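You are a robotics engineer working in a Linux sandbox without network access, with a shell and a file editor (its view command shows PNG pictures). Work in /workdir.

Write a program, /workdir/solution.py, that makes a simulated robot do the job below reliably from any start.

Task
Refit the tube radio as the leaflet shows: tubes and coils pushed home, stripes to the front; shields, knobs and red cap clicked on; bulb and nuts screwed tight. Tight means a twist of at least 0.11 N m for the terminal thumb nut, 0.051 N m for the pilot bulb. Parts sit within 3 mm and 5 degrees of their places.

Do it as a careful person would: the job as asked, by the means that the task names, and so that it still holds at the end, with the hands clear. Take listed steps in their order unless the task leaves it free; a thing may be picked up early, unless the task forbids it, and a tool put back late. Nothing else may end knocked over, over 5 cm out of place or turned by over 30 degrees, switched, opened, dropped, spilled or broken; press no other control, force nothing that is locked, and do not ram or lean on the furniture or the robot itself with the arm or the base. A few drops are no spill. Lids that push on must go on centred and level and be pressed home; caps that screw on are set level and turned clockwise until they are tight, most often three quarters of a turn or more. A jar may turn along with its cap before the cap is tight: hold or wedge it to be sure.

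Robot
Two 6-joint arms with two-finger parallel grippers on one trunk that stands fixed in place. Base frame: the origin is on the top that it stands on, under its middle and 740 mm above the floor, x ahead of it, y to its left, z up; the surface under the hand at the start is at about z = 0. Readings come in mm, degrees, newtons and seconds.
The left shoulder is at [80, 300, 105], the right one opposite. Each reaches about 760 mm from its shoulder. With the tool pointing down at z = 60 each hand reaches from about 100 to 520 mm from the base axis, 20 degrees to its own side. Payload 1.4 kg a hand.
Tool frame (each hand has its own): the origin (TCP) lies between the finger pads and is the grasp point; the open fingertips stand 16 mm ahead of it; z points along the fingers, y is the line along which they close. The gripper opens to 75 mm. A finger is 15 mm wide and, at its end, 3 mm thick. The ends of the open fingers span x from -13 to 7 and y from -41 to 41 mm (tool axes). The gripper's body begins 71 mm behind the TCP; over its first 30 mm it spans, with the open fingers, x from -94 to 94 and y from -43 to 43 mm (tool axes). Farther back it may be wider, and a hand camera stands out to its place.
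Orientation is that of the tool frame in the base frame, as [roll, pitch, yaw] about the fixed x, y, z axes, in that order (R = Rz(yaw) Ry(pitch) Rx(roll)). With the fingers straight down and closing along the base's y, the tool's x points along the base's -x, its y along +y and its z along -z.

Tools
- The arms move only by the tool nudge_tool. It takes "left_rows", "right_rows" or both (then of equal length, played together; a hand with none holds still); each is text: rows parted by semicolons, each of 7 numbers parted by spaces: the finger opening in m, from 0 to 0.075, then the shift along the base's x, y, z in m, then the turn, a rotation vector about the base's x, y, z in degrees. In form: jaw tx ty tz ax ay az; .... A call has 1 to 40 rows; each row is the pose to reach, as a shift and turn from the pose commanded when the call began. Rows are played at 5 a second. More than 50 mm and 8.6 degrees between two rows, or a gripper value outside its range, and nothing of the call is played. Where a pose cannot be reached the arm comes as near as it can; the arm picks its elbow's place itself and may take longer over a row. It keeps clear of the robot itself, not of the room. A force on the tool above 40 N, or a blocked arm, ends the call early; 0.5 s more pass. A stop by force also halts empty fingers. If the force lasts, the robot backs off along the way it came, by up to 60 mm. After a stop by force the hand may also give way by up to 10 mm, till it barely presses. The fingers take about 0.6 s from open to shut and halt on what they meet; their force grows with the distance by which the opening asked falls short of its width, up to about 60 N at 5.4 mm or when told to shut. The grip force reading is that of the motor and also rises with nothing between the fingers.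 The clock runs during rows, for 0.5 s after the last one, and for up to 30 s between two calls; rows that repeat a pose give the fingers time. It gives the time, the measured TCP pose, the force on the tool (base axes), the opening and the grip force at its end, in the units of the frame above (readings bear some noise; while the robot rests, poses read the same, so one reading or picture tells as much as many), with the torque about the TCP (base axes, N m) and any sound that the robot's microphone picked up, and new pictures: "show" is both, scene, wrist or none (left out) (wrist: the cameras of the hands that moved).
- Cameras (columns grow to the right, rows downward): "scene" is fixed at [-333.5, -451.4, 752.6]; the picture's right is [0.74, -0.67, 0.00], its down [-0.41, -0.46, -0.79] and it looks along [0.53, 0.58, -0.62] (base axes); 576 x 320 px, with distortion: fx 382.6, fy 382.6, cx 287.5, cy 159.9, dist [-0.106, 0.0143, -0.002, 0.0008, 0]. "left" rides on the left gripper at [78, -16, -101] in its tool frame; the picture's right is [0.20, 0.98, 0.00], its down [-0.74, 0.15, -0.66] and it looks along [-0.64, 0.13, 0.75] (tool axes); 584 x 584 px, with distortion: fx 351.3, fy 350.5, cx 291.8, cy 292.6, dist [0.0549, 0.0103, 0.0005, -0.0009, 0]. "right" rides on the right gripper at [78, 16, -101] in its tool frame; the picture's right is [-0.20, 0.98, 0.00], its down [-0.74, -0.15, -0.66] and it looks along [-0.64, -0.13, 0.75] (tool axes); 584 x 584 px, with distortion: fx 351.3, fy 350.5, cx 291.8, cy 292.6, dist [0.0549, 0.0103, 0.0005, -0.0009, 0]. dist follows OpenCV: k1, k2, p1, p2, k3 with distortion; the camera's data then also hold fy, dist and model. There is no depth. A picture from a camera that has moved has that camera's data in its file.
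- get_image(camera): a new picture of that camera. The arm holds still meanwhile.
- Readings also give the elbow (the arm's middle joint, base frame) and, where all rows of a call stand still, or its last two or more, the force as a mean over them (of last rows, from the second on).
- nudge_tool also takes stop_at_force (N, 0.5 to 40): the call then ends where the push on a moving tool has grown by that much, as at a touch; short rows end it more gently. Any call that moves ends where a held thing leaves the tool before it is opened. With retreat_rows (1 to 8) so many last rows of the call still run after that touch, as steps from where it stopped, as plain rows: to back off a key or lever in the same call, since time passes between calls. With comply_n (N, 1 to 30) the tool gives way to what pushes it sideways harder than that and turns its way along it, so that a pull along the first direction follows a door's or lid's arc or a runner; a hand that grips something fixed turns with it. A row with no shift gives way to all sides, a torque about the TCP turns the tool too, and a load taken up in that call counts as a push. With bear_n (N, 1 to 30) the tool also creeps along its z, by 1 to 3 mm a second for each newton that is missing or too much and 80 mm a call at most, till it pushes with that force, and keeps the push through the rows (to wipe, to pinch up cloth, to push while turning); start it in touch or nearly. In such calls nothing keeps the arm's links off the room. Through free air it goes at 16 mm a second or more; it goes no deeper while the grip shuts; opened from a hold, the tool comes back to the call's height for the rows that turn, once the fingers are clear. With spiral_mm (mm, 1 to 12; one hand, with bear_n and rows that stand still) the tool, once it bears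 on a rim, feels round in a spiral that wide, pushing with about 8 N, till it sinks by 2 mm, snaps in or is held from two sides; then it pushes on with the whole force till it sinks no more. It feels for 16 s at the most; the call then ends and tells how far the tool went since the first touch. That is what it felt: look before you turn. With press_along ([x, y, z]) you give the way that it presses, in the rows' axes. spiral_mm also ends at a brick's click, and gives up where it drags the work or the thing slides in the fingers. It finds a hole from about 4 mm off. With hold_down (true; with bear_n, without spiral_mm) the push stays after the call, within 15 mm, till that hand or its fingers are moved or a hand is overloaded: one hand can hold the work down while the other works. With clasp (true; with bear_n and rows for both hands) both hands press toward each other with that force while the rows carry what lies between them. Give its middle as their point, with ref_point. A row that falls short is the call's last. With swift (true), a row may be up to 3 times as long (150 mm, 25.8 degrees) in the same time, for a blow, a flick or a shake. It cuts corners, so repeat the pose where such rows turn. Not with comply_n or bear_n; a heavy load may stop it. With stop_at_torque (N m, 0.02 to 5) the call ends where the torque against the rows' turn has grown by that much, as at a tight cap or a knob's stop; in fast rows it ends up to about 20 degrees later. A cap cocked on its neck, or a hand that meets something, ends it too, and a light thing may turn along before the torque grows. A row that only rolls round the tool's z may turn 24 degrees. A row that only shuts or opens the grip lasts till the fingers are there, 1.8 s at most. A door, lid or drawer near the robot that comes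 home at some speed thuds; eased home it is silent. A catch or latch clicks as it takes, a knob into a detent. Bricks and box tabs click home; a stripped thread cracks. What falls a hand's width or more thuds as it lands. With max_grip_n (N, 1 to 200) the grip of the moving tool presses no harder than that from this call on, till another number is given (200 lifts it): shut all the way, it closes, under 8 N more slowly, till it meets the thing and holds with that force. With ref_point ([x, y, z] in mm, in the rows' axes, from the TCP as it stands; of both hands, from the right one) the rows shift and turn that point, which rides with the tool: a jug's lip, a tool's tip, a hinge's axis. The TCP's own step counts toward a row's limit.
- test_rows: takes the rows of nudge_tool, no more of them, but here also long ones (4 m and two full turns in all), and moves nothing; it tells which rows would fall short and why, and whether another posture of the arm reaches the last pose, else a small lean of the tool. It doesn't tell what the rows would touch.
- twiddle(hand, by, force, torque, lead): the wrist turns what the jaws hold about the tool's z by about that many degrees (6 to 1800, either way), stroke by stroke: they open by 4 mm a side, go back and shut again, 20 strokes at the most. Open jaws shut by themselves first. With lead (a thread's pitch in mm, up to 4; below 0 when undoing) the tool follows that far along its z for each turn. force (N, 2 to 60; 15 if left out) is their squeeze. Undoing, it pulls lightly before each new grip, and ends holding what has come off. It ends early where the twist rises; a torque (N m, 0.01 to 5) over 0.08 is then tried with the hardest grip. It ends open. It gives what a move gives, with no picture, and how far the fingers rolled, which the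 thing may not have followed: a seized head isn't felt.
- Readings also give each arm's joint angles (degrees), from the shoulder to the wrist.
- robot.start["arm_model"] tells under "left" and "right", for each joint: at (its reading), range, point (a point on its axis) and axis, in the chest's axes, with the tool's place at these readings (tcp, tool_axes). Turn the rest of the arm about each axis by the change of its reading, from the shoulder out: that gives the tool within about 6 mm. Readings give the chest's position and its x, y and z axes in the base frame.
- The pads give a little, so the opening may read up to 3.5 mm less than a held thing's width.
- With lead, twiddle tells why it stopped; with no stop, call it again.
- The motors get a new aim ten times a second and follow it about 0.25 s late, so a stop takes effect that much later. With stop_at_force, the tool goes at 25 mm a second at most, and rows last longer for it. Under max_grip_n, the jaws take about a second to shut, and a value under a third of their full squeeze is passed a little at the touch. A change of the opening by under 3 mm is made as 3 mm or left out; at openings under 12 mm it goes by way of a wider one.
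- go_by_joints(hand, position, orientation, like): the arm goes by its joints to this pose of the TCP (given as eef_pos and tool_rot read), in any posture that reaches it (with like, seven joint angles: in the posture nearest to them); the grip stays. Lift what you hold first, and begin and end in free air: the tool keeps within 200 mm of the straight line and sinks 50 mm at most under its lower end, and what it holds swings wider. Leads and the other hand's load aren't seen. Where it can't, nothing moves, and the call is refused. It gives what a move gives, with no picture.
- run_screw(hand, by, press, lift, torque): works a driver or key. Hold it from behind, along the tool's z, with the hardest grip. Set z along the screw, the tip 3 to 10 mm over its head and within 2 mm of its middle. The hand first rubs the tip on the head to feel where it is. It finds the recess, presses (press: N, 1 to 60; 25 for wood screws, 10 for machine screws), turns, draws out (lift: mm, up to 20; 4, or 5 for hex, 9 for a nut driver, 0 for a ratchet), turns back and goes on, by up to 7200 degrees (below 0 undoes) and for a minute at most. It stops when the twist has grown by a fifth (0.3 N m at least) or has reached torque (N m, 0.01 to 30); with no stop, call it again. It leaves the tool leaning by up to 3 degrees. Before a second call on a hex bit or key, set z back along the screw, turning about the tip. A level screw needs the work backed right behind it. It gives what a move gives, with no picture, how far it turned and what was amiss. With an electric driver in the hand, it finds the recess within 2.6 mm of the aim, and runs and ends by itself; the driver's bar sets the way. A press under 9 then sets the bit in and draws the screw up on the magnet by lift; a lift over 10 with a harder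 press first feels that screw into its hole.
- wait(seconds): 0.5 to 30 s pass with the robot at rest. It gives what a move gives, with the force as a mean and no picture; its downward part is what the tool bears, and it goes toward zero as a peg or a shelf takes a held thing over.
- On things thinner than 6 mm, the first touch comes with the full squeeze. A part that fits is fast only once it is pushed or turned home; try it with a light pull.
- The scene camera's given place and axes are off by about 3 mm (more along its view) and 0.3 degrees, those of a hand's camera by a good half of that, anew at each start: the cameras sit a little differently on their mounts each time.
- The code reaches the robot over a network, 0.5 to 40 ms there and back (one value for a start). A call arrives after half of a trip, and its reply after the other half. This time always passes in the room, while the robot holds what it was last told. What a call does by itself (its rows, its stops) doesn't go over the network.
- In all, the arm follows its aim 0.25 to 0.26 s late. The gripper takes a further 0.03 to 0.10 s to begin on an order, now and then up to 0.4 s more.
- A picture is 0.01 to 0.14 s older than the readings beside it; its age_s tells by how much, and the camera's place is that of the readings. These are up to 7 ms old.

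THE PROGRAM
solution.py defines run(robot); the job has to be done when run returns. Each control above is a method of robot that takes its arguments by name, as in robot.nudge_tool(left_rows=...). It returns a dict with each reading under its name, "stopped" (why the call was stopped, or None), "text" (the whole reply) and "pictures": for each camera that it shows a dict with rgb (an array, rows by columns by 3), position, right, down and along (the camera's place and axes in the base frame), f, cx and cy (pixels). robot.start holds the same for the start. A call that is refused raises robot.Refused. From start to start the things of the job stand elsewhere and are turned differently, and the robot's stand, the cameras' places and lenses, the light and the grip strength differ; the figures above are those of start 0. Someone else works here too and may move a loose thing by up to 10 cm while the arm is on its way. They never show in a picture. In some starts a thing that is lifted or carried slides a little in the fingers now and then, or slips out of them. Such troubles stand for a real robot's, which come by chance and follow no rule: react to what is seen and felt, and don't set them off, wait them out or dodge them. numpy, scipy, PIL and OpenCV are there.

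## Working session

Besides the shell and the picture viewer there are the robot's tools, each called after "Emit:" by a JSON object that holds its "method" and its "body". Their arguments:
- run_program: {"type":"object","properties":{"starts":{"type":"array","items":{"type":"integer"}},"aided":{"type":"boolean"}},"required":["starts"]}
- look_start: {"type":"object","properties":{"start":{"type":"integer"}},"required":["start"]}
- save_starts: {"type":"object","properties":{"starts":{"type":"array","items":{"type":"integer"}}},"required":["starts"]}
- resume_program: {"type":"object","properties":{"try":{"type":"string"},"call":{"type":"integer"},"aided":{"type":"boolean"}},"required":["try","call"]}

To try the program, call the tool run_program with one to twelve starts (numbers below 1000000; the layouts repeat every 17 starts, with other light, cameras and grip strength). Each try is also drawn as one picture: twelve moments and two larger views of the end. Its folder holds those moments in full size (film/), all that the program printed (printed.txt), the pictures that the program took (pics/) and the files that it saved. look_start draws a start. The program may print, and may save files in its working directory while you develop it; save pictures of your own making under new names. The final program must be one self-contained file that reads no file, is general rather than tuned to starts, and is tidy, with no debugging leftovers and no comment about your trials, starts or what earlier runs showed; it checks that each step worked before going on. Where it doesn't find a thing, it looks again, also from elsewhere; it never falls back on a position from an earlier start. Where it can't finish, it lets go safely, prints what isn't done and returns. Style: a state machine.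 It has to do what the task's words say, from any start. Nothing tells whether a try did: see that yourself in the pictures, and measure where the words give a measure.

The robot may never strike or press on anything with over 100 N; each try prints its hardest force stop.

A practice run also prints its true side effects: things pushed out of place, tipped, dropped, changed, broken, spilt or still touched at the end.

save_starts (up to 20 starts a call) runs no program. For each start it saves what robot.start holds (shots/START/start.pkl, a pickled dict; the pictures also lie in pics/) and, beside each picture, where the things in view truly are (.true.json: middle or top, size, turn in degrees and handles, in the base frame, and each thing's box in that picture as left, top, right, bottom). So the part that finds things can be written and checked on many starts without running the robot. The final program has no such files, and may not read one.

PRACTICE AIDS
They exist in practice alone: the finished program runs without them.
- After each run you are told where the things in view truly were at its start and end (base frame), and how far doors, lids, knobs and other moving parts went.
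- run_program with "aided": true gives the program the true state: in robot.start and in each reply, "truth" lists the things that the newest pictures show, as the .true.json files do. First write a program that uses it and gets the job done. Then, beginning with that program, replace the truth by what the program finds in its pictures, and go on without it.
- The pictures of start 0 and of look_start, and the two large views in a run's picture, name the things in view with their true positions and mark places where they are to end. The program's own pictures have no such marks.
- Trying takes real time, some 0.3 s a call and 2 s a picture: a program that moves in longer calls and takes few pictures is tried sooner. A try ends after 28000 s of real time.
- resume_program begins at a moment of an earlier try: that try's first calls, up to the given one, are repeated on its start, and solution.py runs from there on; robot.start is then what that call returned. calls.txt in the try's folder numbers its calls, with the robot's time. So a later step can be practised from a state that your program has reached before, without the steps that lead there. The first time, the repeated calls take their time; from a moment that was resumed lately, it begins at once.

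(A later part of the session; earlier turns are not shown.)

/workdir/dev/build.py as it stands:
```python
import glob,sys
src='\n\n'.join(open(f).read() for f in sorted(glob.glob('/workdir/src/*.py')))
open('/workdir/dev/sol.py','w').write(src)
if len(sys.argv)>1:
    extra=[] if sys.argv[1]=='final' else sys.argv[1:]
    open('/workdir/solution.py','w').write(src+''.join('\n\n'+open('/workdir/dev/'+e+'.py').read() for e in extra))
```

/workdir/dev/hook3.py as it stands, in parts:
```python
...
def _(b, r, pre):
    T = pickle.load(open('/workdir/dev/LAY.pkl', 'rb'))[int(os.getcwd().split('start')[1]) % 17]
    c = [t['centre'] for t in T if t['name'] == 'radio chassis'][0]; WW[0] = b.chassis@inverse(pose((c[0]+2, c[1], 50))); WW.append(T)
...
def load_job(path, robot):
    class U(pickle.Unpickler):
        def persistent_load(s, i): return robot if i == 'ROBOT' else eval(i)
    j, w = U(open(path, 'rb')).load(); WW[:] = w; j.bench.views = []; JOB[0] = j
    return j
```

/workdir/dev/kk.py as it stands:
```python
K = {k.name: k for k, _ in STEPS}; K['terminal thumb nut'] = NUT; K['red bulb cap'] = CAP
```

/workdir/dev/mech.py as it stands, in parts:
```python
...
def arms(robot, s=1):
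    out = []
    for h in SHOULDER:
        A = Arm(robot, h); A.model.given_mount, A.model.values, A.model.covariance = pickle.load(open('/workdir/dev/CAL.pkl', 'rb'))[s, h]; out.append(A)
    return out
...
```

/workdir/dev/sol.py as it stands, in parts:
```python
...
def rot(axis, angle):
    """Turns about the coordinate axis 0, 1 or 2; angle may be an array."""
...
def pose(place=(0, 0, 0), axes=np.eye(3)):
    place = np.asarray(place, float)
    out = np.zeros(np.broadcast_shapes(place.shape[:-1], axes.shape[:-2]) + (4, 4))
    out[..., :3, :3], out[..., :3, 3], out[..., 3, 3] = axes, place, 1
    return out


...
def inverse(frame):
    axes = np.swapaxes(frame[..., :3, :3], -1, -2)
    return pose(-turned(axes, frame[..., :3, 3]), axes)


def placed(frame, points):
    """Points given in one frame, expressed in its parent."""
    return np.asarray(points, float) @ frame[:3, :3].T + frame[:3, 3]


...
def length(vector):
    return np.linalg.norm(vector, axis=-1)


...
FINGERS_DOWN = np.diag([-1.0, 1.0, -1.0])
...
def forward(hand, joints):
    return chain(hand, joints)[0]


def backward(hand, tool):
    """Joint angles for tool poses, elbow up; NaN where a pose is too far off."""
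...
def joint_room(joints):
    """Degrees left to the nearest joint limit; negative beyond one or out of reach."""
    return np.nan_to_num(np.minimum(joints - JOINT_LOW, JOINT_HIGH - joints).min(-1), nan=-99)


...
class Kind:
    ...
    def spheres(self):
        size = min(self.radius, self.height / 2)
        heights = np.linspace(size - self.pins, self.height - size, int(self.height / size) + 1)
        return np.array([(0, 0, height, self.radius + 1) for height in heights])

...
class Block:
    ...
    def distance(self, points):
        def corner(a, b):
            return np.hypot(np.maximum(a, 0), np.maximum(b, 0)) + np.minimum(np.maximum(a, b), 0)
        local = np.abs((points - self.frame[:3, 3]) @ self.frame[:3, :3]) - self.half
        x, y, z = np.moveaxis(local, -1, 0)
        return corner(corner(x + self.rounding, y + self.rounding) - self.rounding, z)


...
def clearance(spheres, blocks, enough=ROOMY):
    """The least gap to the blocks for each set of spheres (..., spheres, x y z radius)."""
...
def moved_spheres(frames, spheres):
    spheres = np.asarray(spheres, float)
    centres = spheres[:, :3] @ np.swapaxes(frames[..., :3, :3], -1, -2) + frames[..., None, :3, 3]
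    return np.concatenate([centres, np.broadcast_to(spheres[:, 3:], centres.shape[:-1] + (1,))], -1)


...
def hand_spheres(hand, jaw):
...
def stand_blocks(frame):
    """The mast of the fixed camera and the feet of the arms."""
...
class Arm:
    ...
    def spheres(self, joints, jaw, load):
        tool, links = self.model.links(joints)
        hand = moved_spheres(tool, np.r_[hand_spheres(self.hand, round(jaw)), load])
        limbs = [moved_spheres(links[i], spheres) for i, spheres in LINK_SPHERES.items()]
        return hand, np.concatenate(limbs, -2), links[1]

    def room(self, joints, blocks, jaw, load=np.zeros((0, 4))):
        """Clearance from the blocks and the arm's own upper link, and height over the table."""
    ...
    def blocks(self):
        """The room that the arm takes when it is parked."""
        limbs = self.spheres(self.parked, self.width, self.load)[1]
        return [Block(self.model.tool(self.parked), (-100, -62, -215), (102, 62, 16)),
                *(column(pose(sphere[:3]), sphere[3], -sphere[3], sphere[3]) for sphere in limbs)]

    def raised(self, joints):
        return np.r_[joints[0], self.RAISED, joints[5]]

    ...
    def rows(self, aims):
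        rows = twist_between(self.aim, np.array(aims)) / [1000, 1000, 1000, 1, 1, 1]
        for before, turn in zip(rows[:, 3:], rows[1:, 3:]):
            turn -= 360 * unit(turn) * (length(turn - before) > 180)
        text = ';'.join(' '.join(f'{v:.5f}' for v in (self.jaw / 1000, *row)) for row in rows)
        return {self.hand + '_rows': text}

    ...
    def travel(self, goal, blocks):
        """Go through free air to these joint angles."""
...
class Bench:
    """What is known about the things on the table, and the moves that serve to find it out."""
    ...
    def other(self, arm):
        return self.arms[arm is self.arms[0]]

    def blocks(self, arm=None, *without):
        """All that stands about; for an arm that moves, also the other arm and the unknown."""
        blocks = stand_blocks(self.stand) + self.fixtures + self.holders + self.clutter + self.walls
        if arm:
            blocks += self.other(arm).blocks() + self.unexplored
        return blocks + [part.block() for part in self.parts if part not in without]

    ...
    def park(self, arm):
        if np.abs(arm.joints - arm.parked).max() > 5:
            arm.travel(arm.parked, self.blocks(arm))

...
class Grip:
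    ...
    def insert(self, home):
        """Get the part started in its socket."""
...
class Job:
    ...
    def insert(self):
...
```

View /workdir/runs/024_start54/film.png

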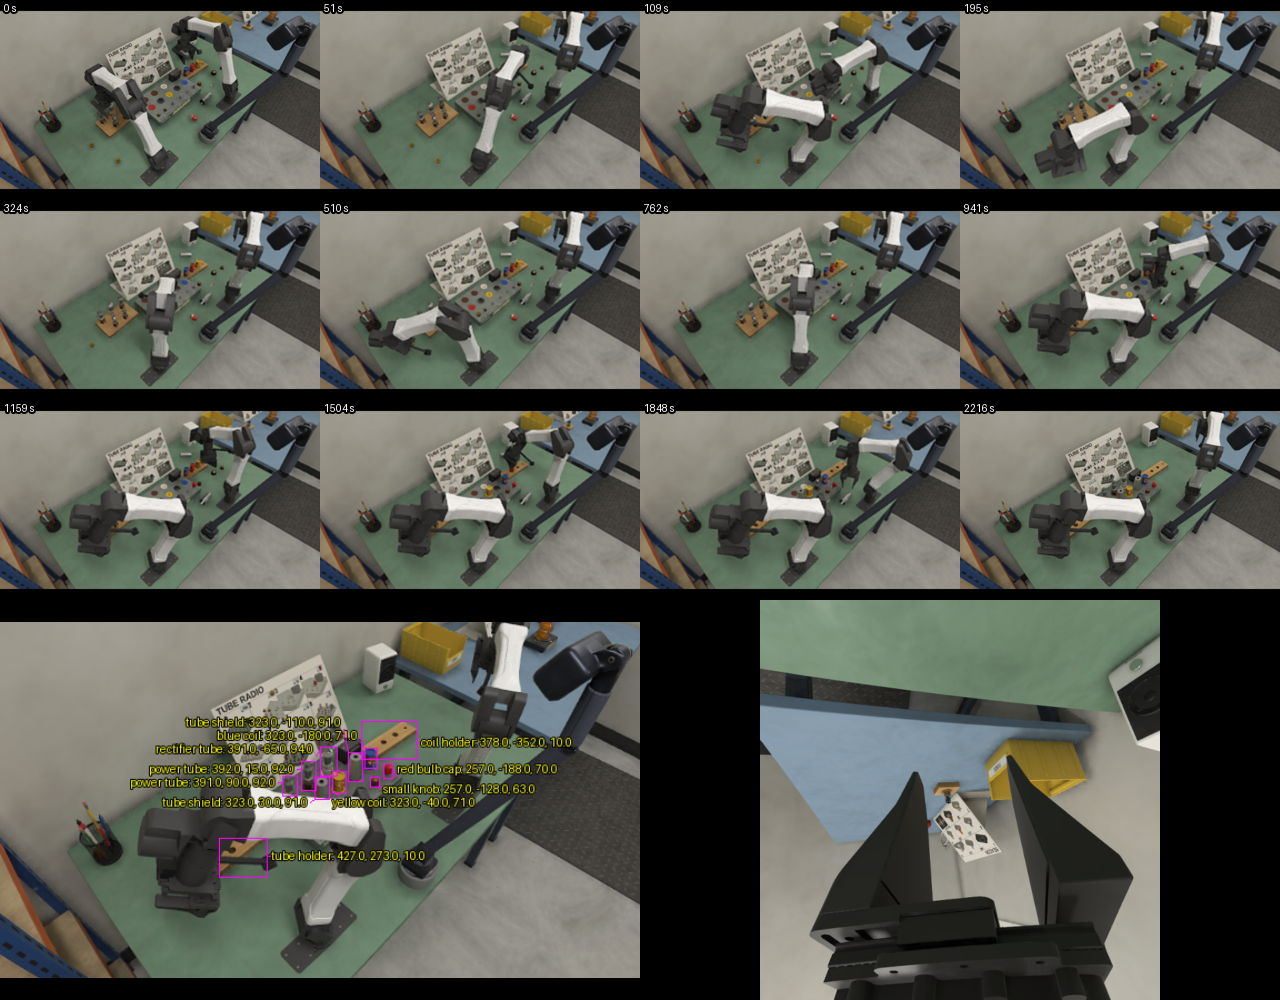

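```bash
cd /workdir/runs; for r in 52 53 55 56 57 58; do echo == $r; grep -E "^(MOVE|TROUBLE|ABORT)|SLIP|STOP|refused|thud" 024_start$r/log.txt | sed -e 's/ cpu.*//' -e 's/Trouble//' | cut -c1-130 | uniq -c | cut -c6- | head -42; tail -1 024_start$r/log.txt; done
```

```text
== 52
 1 MOVE thumb nut 264 cost 0.8 left pitch 0 [564.9 442.8 7.] -> [230. 252. 56.] True
 1 MOVE thumb nut 620 cost 0.1 left pitch 0 [106.7 476.2 7.] -> [230. 202. 56.] True
 1 MOVE pilot bulb 870 cost 9.3 right pitch -48 [258.1 -132.6 7.5] -> [230. -48. 52.] True
 1   meas 113 [3.3 0. 2.5 -0. 9.2 -0.] 0.85/17 T[0.1 -1.6 -4.3] y-54/51 t1/4 SLIP
 1 TROUBLE insert pilot bulb ('the pilot bulb does not go into its place')
 1 MOVE pilot bulb 1158 cost 9.7 right pitch -60 [272.7 -134.2 7.5] -> [230. -48. 52.] True
 1 MOVE pilot bulb 1233 cost 0.1 right pitch 0 [230. -48. 71.8] -> [230. -48. 56.8] True
 1 MOVE red cap 1393 cost 7.9 right pitch -42 [367.5 -399.1 13.3] -> [230. -48. 50.] True
 1   meas 141 [0.3 -0.4 1.4 0.1 4. 0.] 0.62/36 T[2.2 -0.2 0.5] y64/88 t90/87 SLIP
 1   meas 142 [-1.3 0.4 4.8 0. 0.7 0.1] 0.76/44 T[-0.8 -0.8 3.1] y-170/-80 t3/1 SLIP
 1 MOVE red cap 1443 cost 0.4 right pitch 12 [230. -48. 68.6] -> [230. -48. 49.1] True
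 1 MOVE large knob 1478 cost 1.2 right pitch 12 [445.6 4.5 10.1] -> [230. 76. 53.] True
 1 MOVE small knob 1546 cost 1.1 left pitch 24 [303.6 -191.3 10.1] -> [230. 142. 53.] True
 1 MOVE small knob 1654 cost 2.2 right pitch -6 [154.9 -230.6 10.1] -> [230. 12. 53.] True
 1 MOVE blue coil 1715 cost 0.5 right pitch 12 [382.4 -126.9 41.] -> [296. -40. 50.] True
 1   meas 178 [-0.7 -0.3 -0.7 -1.3 0.3 -6.8] 0.73/135 T[-0.6 -0.3 0.8] y-91/-90 t1/1 SLIP
 1   meas 179 [3.5 2.5 2.5 -1.3 3.9 2.1] 0.63/121 T[-1. 0. 2.] y-92/-92 t5/4 SLIP
 1 MOVE red coil 1769 cost 3.4 left pitch 36 [381.5 -187. 41.] -> [296. 240. 50.] True
 1   STOP left the pose is out of reach [-4. -35.8 47.3 -43.8 -19.7 -30.2] [2.7 0.8 10.2]
 1 TROUBLE fasten red coil ('the pose is out of reach')
 1 MOVE red coil 1821 cost 0.2 left pitch 12 [296. 240. 72.4] -> [296. 240. 51.4] True
 1 MOVE yellow coil 1872 cost 8.3 right pitch -54 [503.3 -295.6 16.6] -> [80. -120. 14.] False
 1   meas 199 [-3.1 0. 1.6 -0.2 -2.9 -0.4] 0.69/123 T[-1.4 -0.3 1.4] y-86/-177 t88/90 SLIP
 1   STOP right stopped in row 3 (right hand): the held thing left the tool; the commanded pose is now the measured one [4. 0.8 26.5 
 1 TROUBLE set_down yellow coil ('stopped in row 3 (right hand): the held thing left the tool; the commanded pose is now the measured
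10 TROUBLE plan yellow coil ('no hand gets at the yellow coil')
 FINISH  2145.5 real 2215 cpu 76
== 53
 1 MOVE thumb nut 263 cost 0.1 left pitch 0 [461.6 212. 7.] -> [242. 288. 56.] True
 1 MOVE thumb nut 502 cost 0.1 left pitch 0 [373. 373.6 7.] -> [242. 238. 56.] True
 1 MOVE pilot bulb 727 cost 9.3 right pitch -48 [223. -152.6 7.5] -> [242. -12. 52.] True
 1   meas 98 [0.7 -0.2 1.9 0.1 5.6 -0.] 0.92/17 T[-0.5 1.6 0.5] y169/-100 t1/5 SLIP
 1 MOVE pilot bulb 768 cost 0.1 left pitch 0 [242. -12. 71.7] -> [242. -12. 56.7] True
 1 MOVE red cap 922 cost 6.6 right pitch 54 [195.7 -273.8 13.3] -> [242. -12. 50.] True
 1 MOVE red cap 957 cost 0.4 right pitch 12 [242. -12. 70.5] -> [242. -12. 51.] True
 1 MOVE large knob 997 cost 12.1 right pitch 48 [149.9 268.3 10.1] -> [242. 112. 53.] True
 1   STOP right the pose is out of reach [75.5 44.9 -19. -72.1 19.4 15.3] [-0.1 -1. -0.1]
 1 TROUBLE pick large knob ('the pose is out of reach')
 1 MOVE large knob 1026 cost 16.8 right pitch 48 [150.1 268.6 10.1] -> [242. 112. 53.] True
 1 TROUBLE pick large knob ('the fingers do not get round the large knob')
 1 MOVE small knob 1063 cost 3.4 right pitch 30 [434.1 -396.1 10.1] -> [242. 178. 53.] True
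 1 MOVE small knob 1132 cost 1.4 left pitch 24 [470.8 -36.8 10.1] -> [242. 48. 53.] True
 1 MOVE large knob 1208 cost 12.4 right pitch 48 [149.7 268.4 10.1] -> [242. 112. 53.] True
 1   STOP right the pose is out of reach [75.6 44.7 -18.9 -72.2 19.3 15.] [0. 0.5 0.]
 1 TROUBLE pick large knob ('the pose is out of reach')
 1 MOVE large knob 1239 cost 17.5 right pitch 48 [149.7 268.6 10.1] -> [242. 112. 53.] True
 1   STOP right the pose is out of reach [75.7 44.6 -18.2 -72.8 19.3 15.1] [1.3 1.9 1.1]
 1 TROUBLE pick large knob ('the pose is out of reach')
 1 MOVE large knob 1270 cost 22.8 right pitch 48 [149.5 268.5 10.1] -> [242. 112. 53.] True
 1   STOP right the pose is out of reach [75.6 44.8 -17.8 -73.5 19.3 15.] [-0.5 -0.9 0.8]
 1 TROUBLE pick large knob ('the pose is out of reach')
 1 MOVE large knob 1301 cost 27.3 right pitch 48 [149.8 268.6 10.1] -> [242. 112. 53.] True
 1   STOP right the pose is out of reach [75.6 44.5 -18.5 -72.7 19.6 15.3] [0.1 0.4 0.9]
 1 TROUBLE pick large knob ('the pose is out of reach')
 1 MOVE large knob 1331 cost 32.7 right pitch 48 [149.5 268.5 10.1] -> [242. 112. 53.] True
 1   STOP right the pose is out of reach [75.6 44.9 -18.3 -73.3 19.4 15.2] [0.4 -0.3 2.4]
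 1 TROUBLE pick large knob ('the pose is out of reach')
 1 MOVE large knob 1363 cost 40.1 right pitch 48 [148.8 268.7 10.1] -> [242. 112. 53.] True
 1   STOP right the pose is out of reach [77.4 42.2 -16.5 -73.9 10.6 6.8] [0.9 -0.1 0.5]
 1 TROUBLE pick large knob ('the pose is out of reach')
 1 MOVE large knob 1393 cost 43.1 right pitch 48 [149.3 268.7 10.1] -> [242. 112. 53.] True
 1   STOP right the pose is out of reach [75.6 44.9 -19. -71.8 19.1 15.1] [0.8 -1.4 0.8]
 1 TROUBLE pick large knob ('the pose is out of reach')
 1 MOVE large knob 1424 cost 47.9 right pitch 48 [149.4 268.6 10.1] -> [242. 112. 53.] True
 1   STOP right the pose is out of reach [75.6 44.7 -18. -73.2 19.4 15.1] [0.4 0.5 0.4]
 1 TROUBLE pick large knob ('the pose is out of reach')
 1 MOVE large knob 1454 cost 52.9 right pitch 48 [149.4 268.7 10.1] -> [242. 112. 53.] True
 1   STOP right the pose is out of reach [75.4 45.4 -18.2 -73.8 19.9 15.2] [-0.4 -0.6 1.1]
 1 TROUBLE pick large knob ('the pose is out of reach')
 FINISH  1469.4 real 1307 cpu 59
== 55
 1 MOVE thumb nut 271 cost 0.1 left pitch 0 [472.5 197.5 7.] -> [254. 96. 56.] True
 1 MOVE thumb nut 559 cost 0.2 left pitch 0 [28.6 110.5 7.] -> [254. 46. 56.] True
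 1 MOVE pilot bulb 849 cost 9.8 right pitch 75 [223.8 -452.4 7.5] -> [254. -204. 52.] True
 1 MOVE pilot bulb 885 cost 0.1 right pitch 0 [254. -204. 72.4] -> [254. -204. 57.4] True
 1 MOVE red cap 1034 cost 7.8 right pitch -42 [418.5 -616.2 13.3] -> [254. -204. 50.] True
 1   meas 115 [-0.6 -0.5 0.6 -0. 1.8 -0.1] 0.66/38 T[-1.5 1.9 -0.8] y-58/61 t90/89 SLIP
 1   meas 117 [-1.7 -0.3 4.3 0.1 1.2 0.] 0.73/43 T[-1. -0.7 7.1] y139/-130 t1/1 SLIP
 1 MOVE red cap 1086 cost 0.1 right pitch 12 [254. -204. 74.3] -> [254. -204. 54.8] True
 1 MOVE large knob 1115 cost 0.9 right pitch 6 [473.5 -186. 10.1] -> [254. -80. 53.] True
 1 MOVE small knob 1169 cost 0.8 right pitch 12 [292.8 -476.3 10.1] -> [254. -14. 53.] True
 1 MOVE small knob 1269 cost 0.8 right pitch 18 [476.7 -549.1 10.1] -> [254. -144. 53.] True
 1 MOVE blue coil 1325 cost 0.6 right pitch 12 [375. -326. 41.] -> [320. -196. 50.] True
 1   meas 152 [-0.9 0.3 -0.6 -0.3 0. 0.3] 0.74/136 T[-0.3 0.2 0.4] y-90/-90 t1/1 SLIP
 1 MOVE yellow coil 1384 cost 0.5 right pitch 12 [374.5 -446.1 41.] -> [320. -56. 50.] True
 1 MOVE red coil 1444 cost 1.5 right pitch 24 [374.8 -385.9 41.] -> [320. 84. 50.] True
 1 MOVE slim tube 1514 cost 2.4 left pitch 30 [281. 264.9 50.] -> [320. -126. 50.] True
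 1 MOVE slim tube 1578 cost 0.7 left pitch 18 [316.1 324.9 50.] -> [320. 14. 50.] True
 1 MOVE tube shield 1648 cost 9.0 right pitch -60 [477.6 -296.6 19.7] -> [120. -100. 0.] False
 1 MOVE tube shield 1887 cost 7.9 right pitch 75 [188.7 -377.3 19.7] -> [320. 14. 50.] True
 1   STOP right the pose is out of reach [-66.2 -24. 57.9 -28.3 12.3 -73.1] [-0.5 0. 1.2]
 1 TROUBLE pick tube shield ('the pose is out of reach')
 1 MOVE tube shield 1907 cost 8.1 right pitch -60 [185.5 -378.5 19.7] -> [120. -100. 0.] False
 1   meas 241 [-2.9 -0.9 -10.1 0.3 -10.5 0.8] 0.67/81 T[-0.6 2.4 2.3] y-157/-67 t4/4 SLIP
 1   STOP right stopped in row 6 (right hand): the arm was blocked (forearm on something outside); the commanded pose is now the meas
 1 TROUBLE plan tube shield ('no hand gets at the tube shield')
 1 MOVE tube shield 1997 cost 18.9 right pitch 90 [118.8 -252.5 19.7] -> [108.6 -646.4 19.7] False
 1   STOP right the pose is out of reach [48.1 -12.7 43.1 -14. 13.5 47.1] [-0.8 1.3 1.3]
 1 TROUBLE pick tube shield ('the pose is out of reach')
 1 MOVE tube shield 2025 cost 23.8 right pitch 90 [119.3 -251.1 19.7] -> [108.6 -646.4 19.7] False
 1   STOP right the pose is out of reach [47.3 -13. 43. -14. 13.9 46.7] [0.2 -0.6 -0.3]
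 1 TROUBLE pick tube shield ('the pose is out of reach')
 1 MOVE tube shield 2049 cost 13.5 right pitch -130 [120.4 -102.9 41.] -> [19. -540. 19.7] False
 1 MOVE tube shield 2096 cost 6.0 right pitch 54 [61.6 -537.6 19.7] -> [320. 14. 50.] True
 1 MOVE tube shield 2172 cost 15.8 right pitch 75 [119.4 -252.7 19.7] -> [320. -126. 50.] True
 1   STOP right the pose is out of reach [57.7 -2.1 38.3 -11. 6.6 40.3] [-0.1 1. 1.]
 1 TROUBLE pick tube shield ('the pose is out of reach')
 1 MOVE tube shield 2203 cost 15.8 left pitch -60 [119.5 -252.1 19.7] -> [120. 80. 0.] False
 1   STOP left the pose is out of reach [-74.5 40.4 -22.3 -43.9 -24. 0.1] [1.5 -4.2 2.7]
 1 TROUBLE pick tube shield ('the pose is out of reach')
 1 MOVE tube shield 2222 cost 20.2 right pitch 110 [119.4 -250.9 19.7] -> [19. -540. 19.7] False
 1   STOP right the pose is out of reach [30.5 -24.1 48.6 -14.5 26.7 60.7] [1. 0.6 0.2]
 1 TROUBLE pick tube shield ('the pose is out of reach')
 FINISH  2423.1 real 2501 cpu 117
== 56
 1 MOVE thumb nut 387 cost 2.8 left pitch 0 [467.9 314.7 7.] -> [266. 408. 56.] True
 1 MOVE thumb nut 667 cost 0.2 left pitch 0 [477.4 420.6 7.] -> [266. 358. 56.] True
 1 MOVE pilot bulb 921 cost 9.3 right pitch 60 [335.3 -48. 7.5] -> [266. 108. 52.] True
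 1 MOVE pilot bulb 1223 cost 0.0 left pitch 0 [266. 108. 75.6] -> [266. 108. 60.6] True
 1 TROUBLE pick pilot bulb ('the fingers missed the pilot bulb')
 2 TROUBLE search pilot bulb ('the pilot bulb is not to be found')
 FINISH  1744.2 real 1734 cpu 181
== 57
 1   refused left [-93.2 17.7 -26.8 -15. 49.1 -52.6] [-83.1 32.6 -19.2 -25.8 46.5 -57.9]
 1 MOVE thumb nut 233 cost 0.1 right pitch 0 [114.6 -58.3 7.] -> [266. -60. 56.] True
 1 MOVE thumb nut 499 cost 0.1 right pitch 0 [134. 27.3 7.] -> [266. -110. 56.] True
 1 TROUBLE pick thumb nut ('the thumb nut does not show under the hand')
 1 MOVE thumb nut 527 cost 0.9 right pitch 0 [82.4 40.8 7.] -> [266. -110. 56.] True
 1   refused right [71.7 -7.4 14.7 -23.8 6.3 -94.8] [81.8 7.5 22.2 -34.6 3.7 -100.1]
 1   refused right [67.6 -0.8 8.1 -55.2 -8.8 -96.1] [81.8 7.5 22.2 -34.6 3.7 -100.1]
 1   refused right [50.5 -16. 20.4 -46.5 18.9 -36.5] [81.8 7.5 22.2 -34.6 3.7 -100.1]
 1   refused right [59.3 0.9 7.9 -32.4 2.8 -97.1] [81.8 7.5 22.2 -34.6 3.7 -100.1]
 1   refused right [58.8 -17.8 20.6 -69.3 7.3 -35.5] [81.8 7.5 22.2 -34.6 3.7 -100.1]
 1   refused right [81.8 0.5 22.2 -34.6 3.7 -100.1] [81.8 7.5 22.2 -34.6 3.7 -100.1]
 1 TROUBLE pick thumb nut NoWay('there is no free way for the arm')
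 1 MOVE thumb nut 540 cost 6.4 right pitch 0 [81.6 41. 7.] -> [266. -110. 56.] True
 1   refused right [-59.8 -20.4 -3.7 -8.1 0. 0.] [82. 7.6 22.2 -34.6 3.7 -100.3]
 1   refused right [-59.8 -20. -4. -8. 0. 0.] [82. 7.6 22.2 -34.6 3.7 -100.3]
 1   refused right [59.5 1. 7.9 -32.4 2.8 -97.2] [82. 7.6 22.2 -34.6 3.7 -100.3]
 1   refused right [-43.4 -19.5 8.4 -7.1 11. 5.6] [82. 7.6 22.2 -34.6 3.7 -100.3]
 1   refused right [-55.7 -17.8 -10.8 -6.5 -8. 5.3] [82. 7.6 22.2 -34.6 3.7 -100.3]
 1   refused right [-41.8 -14. -3. -32.3 -0. 9.9] [82. 7.6 22.2 -34.6 3.7 -100.3]
 1 TROUBLE pick thumb nut NoWay('there is no free way for the arm')
 1 MOVE thumb nut 553 cost 7.6 left pitch -30 [81.1 41.6 7.] -> [160. 40. 0.] False
 1 MOVE thumb nut 587 cost 0.1 right pitch 0 [162. 40.3 7.] -> [266. -110. 56.] True
 1 MOVE pilot bulb 850 cost 9.3 right pitch -42 [496.9 -463.5 7.5] -> [266. -360. 52.] True
 1   meas 118 [-1.6 -0.1 2.4 0. 1.9 0.] 0.94/18 T[0. -0.2 -0.5] y-137/-50 t1/2 SLIP
 1 MOVE pilot bulb 1031 cost 0.3 right pitch 0 [266. -360. 67.] -> [266. -360. 52.] True
 1 MOVE red cap 1196 cost 13.4 right pitch 90 [320.9 -558.6 13.3] -> [278.3 -553.3 13.8] False
 1 MOVE red cap 1232 cost 6.4 right pitch 54 [260.1 -558.5 13.3] -> [266. -360. 50.] True
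 1   STOP right the pose is out of reach [-59.4 -42.2 59.9 -48. 49.1 61.5] [3.3 -1.3 6.9]
 1 TROUBLE fasten red cap ('the pose is out of reach')
 1 MOVE red cap 1269 cost 0.3 right pitch 12 [266. -360. 70.5] -> [266. -360. 51.] True
 1 MOVE large knob 1311 cost 0.6 right pitch 12 [75.2 -455.4 10.1] -> [266. -236. 53.] True
 1 MOVE small knob 1371 cost 2.6 right pitch 36 [603.5 -515.1 10.1] -> [266. -170. 53.] True
 1 MOVE small knob 1464 cost 0.6 right pitch 12 [271.4 -434.1 10.1] -> [266. -300. 53.] True
 1 MOVE blue coil 1521 cost 0.5 right pitch 12 [423.7 -461.7 41.] -> [332. -352. 50.] True
 1 MOVE yellow coil 1573 cost 0.5 right pitch 18 [423.7 -582. 41.] -> [332. -212. 50.] True
 1 MOVE red coil 1639 cost 0.3 right pitch 12 [424.4 -522. 41.] -> [332. -72. 50.] True
 1 MOVE slim tube 1704 cost 1.5 right pitch 30 [348. 158.2 50.] -> [332. -282. 50.] True
 1 MOVE slim tube 1779 cost 0.6 right pitch 18 [356.1 88.5 50.] -> [332. -142. 50.] True
 1 MOVE tube shield 1841 cost 10.7 right pitch 75 [158.2 -707.8 19.7] -> [332. -142. 50.] True
 1 MOVE tube shield 1896 cost 0.3 right pitch 12 [332. -142. 92.1] -> [332. -142. 51.1] True
 1 MOVE tube shield 1930 cost 14.3 right pitch 130 [382.7 -758.5 19.7] -> [99. -620. 19.7] False
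 1 MOVE tube shield 1982 cost 6.7 right pitch 54 [144.4 -619. 19.7] -> [332. -282. 50.] True
ABORT
== 58
 1 MOVE thumb nut 258 cost 0.1 left pitch 0 [225. 308.3 7.] -> [254. 120. 56.] True
 1 MOVE thumb nut 572 cost 0.1 left pitch 0 [145. 126.2 7.] -> [254. 70. 56.] True
 1 MOVE pilot bulb 840 cost 9.3 right pitch -42 [343. -464.8 7.5] -> [254. -180. 52.] True
 1   meas 102 [-0.9 0.1 1.9 -0. 3.4 0.] 0.94/15 T[0.6 -0. 1.1] y140/-130 t1/3 SLIP
 1 MOVE pilot bulb 878 cost 0.3 right pitch 0 [254. -180. 70.5] -> [254. -180. 55.5] True
11 TROUBLE plan red cap ('no hand gets at the red cap')
 FINISH  1112.2 real 1080 cpu 53
```

```bash
cd /workdir/runs; head -5 024_start53/calls.txt | cut -c1-300; grep -n -i "reach" 024_start53/calls.txt | head -3 | cut -c1-600; grep -rh -o -i "[^.]*out of reach[^.]*\." --include=printed.txt --include=log.txt 0[01]* | sort | uniq -c | sort -rn | head -8 | cut -c1-400; grep -rh -o -i "fall short.\{0,300\}" --include=printed.txt --include=log.txt . | head -12 | cut -c1-330
```

```text
1 0.1 s test_rows
2 1.8 s nudge_tool
3 1.8 s test_rows
4 3.7 s nudge_tool
5 3.8 s test_rows
      1 ['stopped', 'text', 'clock', 'left_eef_pos', 'left_tool_rot', 'left_ft_force', 'left_ft_torque', 'left_width', 'left_grip_force', 'left_joint angles', 'left_elbow', 'left hand out of reach, approached as far as the arm can', 'right_eef_pos', 'right_tool_rot', 'right_ft_force', 'right_ft_torque', 'right_width', 'right_grip_force', 'right_joint angles', 'right_elbow', "left joints allow a tu
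      1 1', "left hand out of reach, approached as far as the arm can: row 1 (row 1: the arm would meet the robot's body; short by 14.
fall short: row 1, 2, 3 (row 1: joint 4 at its end (1 is at the shoulder); short by 18.0 mm and 0.0 degrees; no clear posture reaches the last pose from here; it does with the tool turned by [14.0, 21.0, 16.0] degrees about the base axes)', 'right hand would fall short': 'row 1, 2, 3 (row 1: joint 4 at its en
fall short: row 1 (row 1: the arm would meet the robot's body; short by 24.0 mm and 0.0 degrees; another posture of the arm reaches the last pose)", 'left hand would fall short': "row 1 (row 1: the arm would meet the robot's body; short by 24.0 mm and 0.0 degrees; another posture of the arm reaches the last p
fall short: row 1 (row 1: the arm would meet the robot's body; short by 43.0 mm and 0.0 degrees; no clear posture reaches the last pose from here; it does with the tool turned by [-18.0, 24.0, -2.0] degrees about the base axes)", 'left hand would fall short': "row 1 (row 1: the arm would meet the robot's body
fall short: row 1 (row 1: the arm would meet the robot's body; short by 60.0 mm and 0.0 degrees; no clear posture reaches the last pose from here)", 'left hand would fall short': "row 1 (row 1: the arm would meet the robot's body; short by 60.0 mm and 0.0 degrees; no clear posture reaches the last pose from h
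fall short: row 1 (row 1: the arm can't take that pose from this posture; short by 6.0 mm and 1.0 degrees; no clear posture reaches the last pose from here; it does with the tool turned by [-12.0, 6.0, -8.0] degrees about the base axes)
fall short: row 1 (row 1: the arm can't take that pose from this posture; short by 9.0 mm and 1.0 degrees; no clear posture reaches the last pose from here; it does with the tool turned by [-11.0, 6.0, -8.0] degrees about the base axes)
fall short: row 1 (row 1: the arm can't take that pose from this posture; short by 11.0 mm and 1.0 degrees; no clear posture reaches the last pose from here; it does with the tool turned by [-11.0, 5.0, -8.0] degrees about the base axes)
fall short: row 1 (row 1: joint 4 at its end (1 is at the shoulder); short by 42.0 mm and 5.0 degrees; no clear posture reaches the last pose from here; it does with the tool turned by [13.0, -7.0, 5.0] degrees about the base axes)
fall short: row 1 (row 1: joint 4 at its end (1 is at the shoulder); short by 67.0 mm and 7.0 degrees; no clear posture reaches the last pose from here; it does with the tool turned by [13.0, -7.0, 4.0] degrees about the base axes)
fall short: row 1 (row 1: joint 6 at its end (1 is at the shoulder); short by 6.0 mm and 3.0 degrees; no clear posture reaches the last pose from here; it does with the tool turned by [-9.0, -12.0, 0.0] degrees about the base axes)
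fall short: row 1, 2, 3 (row 1: joint 4 at its end (1 is at the shoulder); short by 16.0 mm and 0.0 degrees; no clear posture reaches the last pose from here; it does with the tool turned by [14.0, 21.0, 16.0] degrees about the base axes)', 'right hand would fall short': 'row 1, 2, 3 (row 1: joint 4 at its en
fall short: row 1, 2, 3 (row 1: joint 4 at its end (1 is at the shoulder); short by 16.0 mm and 0.0 degrees; no clear posture reaches the last pose from here; it does with the tool turned by [14.0, 21.0, 16.0] degrees about the base axes)', 'right hand would fall short': 'row 1, 2, 3 (row 1: joint 4 at its en
```

```bash
cd /workdir/dev; cat > s1.py <<'EOF'
import sys,os,pickle,time,glob
sys.path.insert(0,'/workdir/dev');import fake
os.makedirs('/tmp/f',exist_ok=True);os.chdir('/tmp/f')
for f in ('sol','hook','kk','hook3'): exec(compile(open(f'/workdir/dev/{f}.py').read(),f,'exec'))
def pr(*a): print(*a)
class R(fake.Fake):
    def test_rows(s,**k): return {'text':''}
def job(run,n=None):
    run=run.replace('_','_start');n=n or len(glob.glob(f'/workdir/runs/{run}/st/*'))
    return load_job(f'/workdir/runs/{run}/st/{n}.pkl',R(0))
EOF
cat > /tmp/a.py <<'EOF'
exec(open('/workdir/dev/s1.py').read())
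for s in (51,52,53,55,57):
    j=job(f'024_{s}');b=j.bench;seen=[]
    for l in open(f'/workdir/runs/024_start{s}/log.txt'):
        m=re.match(r'MOVE (\w+ \w+)',l)
        if m: k=K[m[1]]
        m=re.match(r'  STOP (\w+) the pose is out of reach \[(.*?)\]',l) or re.match(r'  refused (\w+) \[.*?\] \[(.*?)\]',l)
        if m:
            a=b.arms[m[1]=='right'];q=np.array(m[2].split(),float)
            if any(length(q-x)<4 for x in seen): continue
            seen.append(q);a.model.values=np.zeros(25)
            H,L,U=a.spheres(q,k.opening,np.zeros((0,4)));S=np.r_[H,L];B=stand_blocks(pose())+b.other(a).blocks()
            G=np.array([x.distance(S[:,:3])-S[:,3] for x in B]);i,n=np.unravel_index(G.argmin(),G.shape)
            T=forward(a.hand,q)
            print(s,m[1],k.name,q,'own',a.room(q,[],k.opening)[0].round(),'block',i,G.min().round(),placed(inverse(T),S[n,:3]).round(),'at',S[n].round())
EOF
export OMP_NUM_THREADS=1 OPENBLAS_NUM_THREADS=1; python /tmp/a.py; grep -n "blocked" ../runs/024_start55/log.txt; grep -c . ../runs/024_start57/log.txt; tail -30 ../runs/024_start57/log.txt | cut -c1-150
```

```text
51 left thumb nut [ 53.8 -19.5  44.2 -19.9   3.8 -59.7] own 25.0 block 4 40.0 [  51. -166. -136.] at [ 48. 284. 218.  38.]
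52 left red coil [ -4.  -35.8  47.3 -43.8 -19.7 -30.2] own 22.0 block 4 24.0 [ 128. -122. -220.] at [ 10. 304. 202.  38.]
53 right large knob [ 75.5  44.9 -19.  -72.1  19.4  15.3] own 25.0 block 4 6.0 [-82.  36. -53.] at [131. 293. 144.  10.]
53 right large knob [ 77.4  42.2 -16.5 -73.9  10.6   6.8] own 25.0 block 4 7.0 [-62.  36. -53.] at [132. 285. 140.  10.]
55 right tube shield [-66.2 -24.   57.9 -28.3  12.3 -73.1] own 20.0 block 6 31.0 [-30. -30. -80.] at [ 122. -384.  106.   17.]
55 right tube shield [ 48.1 -12.7  43.1 -14.   13.5  47.1] own 20.0 block 6 26.0 [ 6. 27. 14.] at [  95. -224.   63.    2.]
55 right tube shield [ 57.7  -2.1  38.3 -11.    6.6  40.3] own 25.0 block 6 28.0 [ 6. 27. 14.] at [  97. -223.   66.    2.]
55 left tube shield [-74.5  40.4 -22.3 -43.9 -24.    0.1] own 25.0 block 6 25.0 [-82. -36. -53.] at [ 131. -249.  157.   10.]
55 right tube shield [ 30.5 -24.1  48.6 -14.5  26.7  60.7] own 12.0 block 6 10.0 [  83.   18. -107.] at [ 139. -328.  142.   18.]
57 left tube shield [-83.1  32.6 -19.2 -25.8  46.5 -57.9] own 25.0 block 11 -5.0 [ -80.   58. -166.] at [ 120. -193.  271.   38.]
57 right thumb nut [  81.8    7.5   22.2  -34.6    3.7 -100.1] own 25.0 block 0 -7.0 [  6. -19.  14.] at [41. 15. 47.  2.]
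57 right red cap [-59.4 -42.2  59.9 -48.   49.1  61.5] own 25.0 block 6 16.0 [  -8.  184. -215.] at [  29. -248.  194.   38.]
57 right tube shield [-16.9 -38.   53.3 -61.7  28.4  28.9] own 25.0 block 6 22.0 [  95.  141. -271.] at [   8. -284.  200.   38.]
57 right tube shield [ -3.2 -19.7  15.3 -14.7 -12.5 -37.8] own 25.0 block 6 40.0 [ 163. -142. -102.] at [  40. -299.  218.   38.]
57 right tube shield [ -4.5 -20.9  10.1 -16.8  -6.1 -43.2] own 25.0 block 6 39.0 [ 156. -180. -111.] at [  37. -298.  217.   38.]
57 right tube shield [-17.1 -43.2  56.4 -56.5  25.9  29.9] own 23.0 block 6 15.0 [  95.  131. -257.] at [   1. -282.  192.   38.]
57 right tube shield [-14.5 -20.8   2.5  -6.5  -3.5 -37.9] own 25.0 block 6 39.0 [ 165. -155.  -65.] at [  38. -294.  217.   38.]
57 right tube shield [ -4.5 -33.9  13.1 -16.8  -6.1 -43.2] own 25.0 block 6 27.0 [ 150. -174. -110.] at [  13. -296.  205.   38.]
57 right tube shield [  6.4 -18.6   0.6  -6.5 -21.5 -52. ] own 25.0 block 6 41.0 [ 148. -186.  -72.] at [  42. -302.  219.   38.]
57 right tube shield [ -6.3 -34.2  32.2 -26.8  14.5  39.1] own 25.0 block 6 26.0 [ 138.  144. -154.] at [  13. -295.  204.   38.]
57 right tube shield [ -0.6 -19.7  14.7 -14.8   4.1  48.4] own 25.0 block 6 40.0 [ 127.  186. -101.] at [  40. -300.  218.   38.]
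57 right tube shield [-14.8 -12.3  11.3  -6.5  -3.7  33.1] own 25.0 block 6 44.0 [152. 136. -65.] at [  55. -299.  222.   38.]
57 right tube shield [-14.7  -9.   13.7  -6.5   1.5  68.3] own 25.0 block 6 46.0 [ 44. 215. -66.] at [  61. -300.  224.   38.]
57 right tube shield [ -8.4 -19.7  17.   -6.5  -4.6  65.7] own 25.0 block 6 40.0 [ 41. 207. -67.] at [  40. -297.  218.   38.]
57 right tube shield [ -3.7 -13.3  10.6 -20.1  -0.9 -14.3] own 25.0 block 6 44.0 [ 222.  -67. -126.] at [  52. -300.  222.   38.]
57 right tube shield [ -2.4 -20.1  15.8 -18.   -7.3  -8.8] own 25.0 block 6 40.0 [ 211.  -33. -115.] at [  39. -299.  218.   38.]
57 right tube shield [-10.2 -20.1  18.1  -6.5 -16.    8.4] own 25.0 block 6 40.0 [171.  59. -71.] at [  39. -296.  218.   38.]
57 right tube shield [-16.5 -12.8  12.5  -6.5 -15.1 -24.2] own 25.0 block 6 44.0 [181. -72. -69.] at [  54. -298.  222.   38.]
57 right tube shield [ -3.7 -21.3  10.6 -20.1  -0.9 -14.3] own 25.0 block 6 39.0 [ 222.  -67. -126.] at [  36. -298.  217.   38.]
57 right tube shield [ 0.5 -3.7  3.5 -6.5 -8.9 -9. ] own 25.0 block 6 47.0 [213. -25. -66.] at [  72. -300.  225.   38.]
57 right tube shield [ -2.7  -6.3  10.6 -20.3   5.1  14.2] own 25.0 block 6 46.0 [ 223.   64. -127.] at [  67. -300.  224.   38.]
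57 right tube shield [ -7.1 -34.7  33.5 -30.2   9.1  10.3] own 25.0 block 6 26.0 [ 186.   42. -168.] at [  12. -294.  204.   38.]
57 right tube shield [ -2.7 -13.3  10.6 -20.3   5.1  14.2] own 25.0 block 6 44.0 [ 223.   64. -127.] at [  52. -300.  222.   38.]
57 right tube shield [ -1.5 -20.2  15.9 -18.2  -1.3  19.6] own 25.0 block 6 40.0 [ 198.   87. -116.] at [  39. -299.  218.   38.]
57 right tube shield [ -9.3 -20.1  18.2  -6.5 -10.   36.9] own 25.0 block 6 40.0 [122. 146. -69.] at [  39. -297.  218.   38.]
57 right tube shield [-18.3 -13.2  12.6  -6.5   5.8  66.4] own 25.0 block 6 44.0 [ 59. 211. -66.] at [  53. -298.  222.   38.]
57 right tube shield [-11.9 -20.5  18.2  -6.5   4.9  99. ] own 25.0 block 6 39.0 [-70. 220. -68.] at [  38. -295.  217.   38.]
57 right tube shield [ -7.4 -33.3  15.5 -17.1  14.8  84.1] own 25.0 block 6 27.0 [  -4.  253. -113.] at [  14. -294.  205.   38.]
57 right tube shield [-15.5 -21.6   3.1  -6.5  22.6  81.7] own 25.0 block 6 39.0 [ 32. 250. -72.] at [  37. -294.  217.   38.]
57 right tube shield [  6.  -17.9  -0.3  -6.5 -24.5 -81.9] own 25.0 block 6 41.0 [  35. -259.  -75.] at [  43. -302.  219.   38.]
57 right tube shield [  -5.   -25.    -9.6   -6.5  -10.  -103.3] own 25.0 block 6 36.0 [ -94. -286.  -72.] at [  29. -297.  214.   38.]
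57 right tube shield [  4.9 -31.1  14.7 -13.6  -2.7  92.5] own 25.0 block 6 30.0 [-58. 249. -96.] at [  18. -304.  208.   38.]
57 right tube shield [ -3.2 -19.4   2.4  -6.5   5.1  90.1] own 25.0 block 6 40.0 [-35. 261. -65.] at [  40. -299.  218.   38.]
57 right tube shield [  4.3 -16.9   5.6  -6.5 -19.3 -67.4] own 25.0 block 6 42.0 [  84. -220.  -70.] at [  45. -301.  220.   38.]
57 right tube shield [ 10.7 -34.3  -0.3  -6.5 -32.3 -95.4] own 25.0 block 6 26.0 [ -15. -271.  -81.] at [  13. -309.  204.   38.]
57 right tube shield [ 11.1 -36.8  -7.   -6.5 -25.9 -70.8] own 25.0 block 6 23.0 [  90. -254.  -78.] at [   9. -310.  201.   38.]
57 right tube shield [-13.2 -20.   -4.   -8.    0.  -95.1] own 25.0 block 6 40.0 [ -69. -280.  -74.] at [  40. -295.  218.   38.]
57 right tube shield [ -13.3  -26.8   -6.8   -6.5    1.7 -112. ] own 25.0 block 6 34.0 [-153. -262.  -68.] at [  27. -292.  212.   38.]
57 right tube shield [-29.4 -23.1  23.6 -11.9  20.9  53.6] own 25.0 block 6 37.0 [110. 163. -96.] at [  36. -287.  215.   38.]
57 right tube shield [-29.3 -19.9  26.   -6.5  26.   88.8] own 25.0 block 6 40.0 [  1. 201. -82.] at [  42. -290.  218.   38.]
57 right tube shield [-23.1 -30.5  29.3  -6.5  20.   86.2] own 25.0 block 6 30.0 [ -0. 192. -81.] at [  22. -284.  208.   38.]
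57 right tube shield [-26.6 -31.6  14.2 -15.   37.6  68.8] own 25.0 block 6 29.0 [  85.  223. -115.] at [  22. -281.  207.   38.]
569:  STOP right stopped in row 6 (right hand): the arm was blocked (forearm on something outside); the commanded pose is now the measured one [126.7 17. 54.3 -16.8 -84.4 48.8] [0.8 1.4 2.1]
796
 PICK  2046.2 real 2253 cpu 75
  refused right [-17.1 -36.2 56.4 -56.5 25.9 29.9] [4.3 -16.9 5.6 -6.5 -19.3 -67.4]
  refused right [-17.1 -36.2 56.4 -56.5 25.9 29.9] [10.7 -34.3 -0.3 -6.5 -32.3 -95.4]
  refused right [-17.1 -36.2 56.4 -56.5 25.9 29.9] [11.1 -36.8 -7. -6.5 -25.9 -70.8]
  refused right [-17.1 -36.2 56.4 -56.5 25.9 29.9] [-17.1 -43.2 56.4 -56.5 25.9 29.9]
TROUBLE pick tube shield NoWay('there is no free way for the arm')
 RECOVER  2046.2 real 2257 cpu 75
 CHECK  2047.5 real 2258 cpu 75
  gauge 244 0.0 T[0. 0. 0.] y-175/-90 t0/0
 PLAN s50 2048.2 real 2260 cpu 75
MOVE tube shield 2048 cost 1.8 right pitch 0 [332. -282. 91.] -> [332. -282. 50.] True cpu 0.1
 PICK  2048.2 real 2260 cpu 76
  refused right [-17.1 -36.2 56.4 -56.5 25.9 29.9] [-13.2 -20. -4. -8. 0. -95.1]
  refused right [-17.1 -36.2 56.4 -56.5 25.9 29.9] [-13.3 -26.8 -6.8 -6.5 1.7 -112.]
  refused right [-17.1 -36.2 56.4 -56.5 25.9 29.9] [-17.1 -43.2 56.4 -56.5 25.9 29.9]
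TROUBLE pick tube shield NoWay('there is no free way for the arm')
 RECOVER  2048.2 real 2264 cpu 76
 CHECK  2049.5 real 2265 cpu 76
  gauge 245 0.0 T[0. 0. 0.] y-175/-90 t0/0
 PLAN s51 2050.2 real 2267 cpu 76
MOVE tube shield 2050 cost 2.1 right pitch 36 [332. -282. 91.] -> [332. -282. 50.] True cpu 0.0
 PICK  2050.2 real 2267 cpu 76
  refused right [-17.1 -36.2 56.4 -56.5 25.9 29.9] [-29.4 -23.1 23.6 -11.9 20.9 53.6]
  refused right [-17.1 -36.2 56.4 -56.5 25.9 29.9] [-29.3 -19.9 26. -6.5 26. 88.8]
  refused right [-17.1 -36.2 56.4 -56.5 25.9 29.9] [-23.1 -30.5 29.3 -6.5 20. 86.2]
  refused right [-17.1 -36.2 56.4 -56.5 25.9 29.9] [-17.1 -43.2 56.4 -56.5 25.9 29.9]
  refused right [-17.1 -36.2 56.4 -56.5 25.9 29.9] [-26.6 -31.6 14.2 -15. 37.6 68.8]
TROUBLE pick tube shield NoWay('there is no free way for the arm')
 FINISH  2050.2 real 2269 cpu 76
ABORT
```

```bash
cd /workdir/dev; cat > ex16.py <<'EOF'
import pickle,time,os
def run(robot):
    b=Bench(robot);rng=np.random.default_rng(int(os.getcwd().split('start')[1]));D=[];t0=time.time()
    for arm in b.arms:
        arm.travel(arm.joints-(0,14,4,0,0,0),b.blocks(arm));b.park(arm)
        arm.parked=arm.raised([arm.side*50,0,0,0,0,0]);b.park(arm)
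    for arm in b.arms:
        t0=time.time()
        while time.time()-t0<300:
            n=4000;jaw=int(rng.choice([27,38,51]));arm.jaw=jaw
            P=np.c_[rng.uniform(-20,300,n),rng.uniform(-560,560,n),rng.uniform(15,190,n)]
            R=rot(2,rng.uniform(0,360,n))@rot(1,rng.uniform(-80,80,n))@rot(0,rng.normal(0,6,n))@FINGERS_DOWN
            Q=backward(arm.hand,pose(P,R));Q=Q[joint_room(Q)>2]
            H=moved_spheres(forward(arm.hand,Q),hand_spheres(arm.hand,jaw));g=np.minimum(clearance(H,stand_blocks(pose()),80.),np.where((o:=arm.room(Q,[],jaw)[0])<25,o,80))
            for q in Q[(g>-8)&(g<55)&(rng.uniform(0,1,len(g))<np.where(g<25,1,.4))][:60]:
                r=arm.raised(q);r[0]=np.clip(q[0]*arm.side,-45,150)*arm.side
                path=np.r_[np.linspace(arm.joints,r,5)[1:],r+np.outer(1-np.linspace(1,0,37)[1:]**1.7,q-r)]
                t=robot.test_rows(**arm.rows(forward(arm.hand,path)))['text'];D.append((arm.hand,jaw,path,t,b.other(arm).joints))
    pickle.dump(D,open('self.pkl','wb'));print(len(D))
EOF
python build.py ex16
```

```text
(no output)
```

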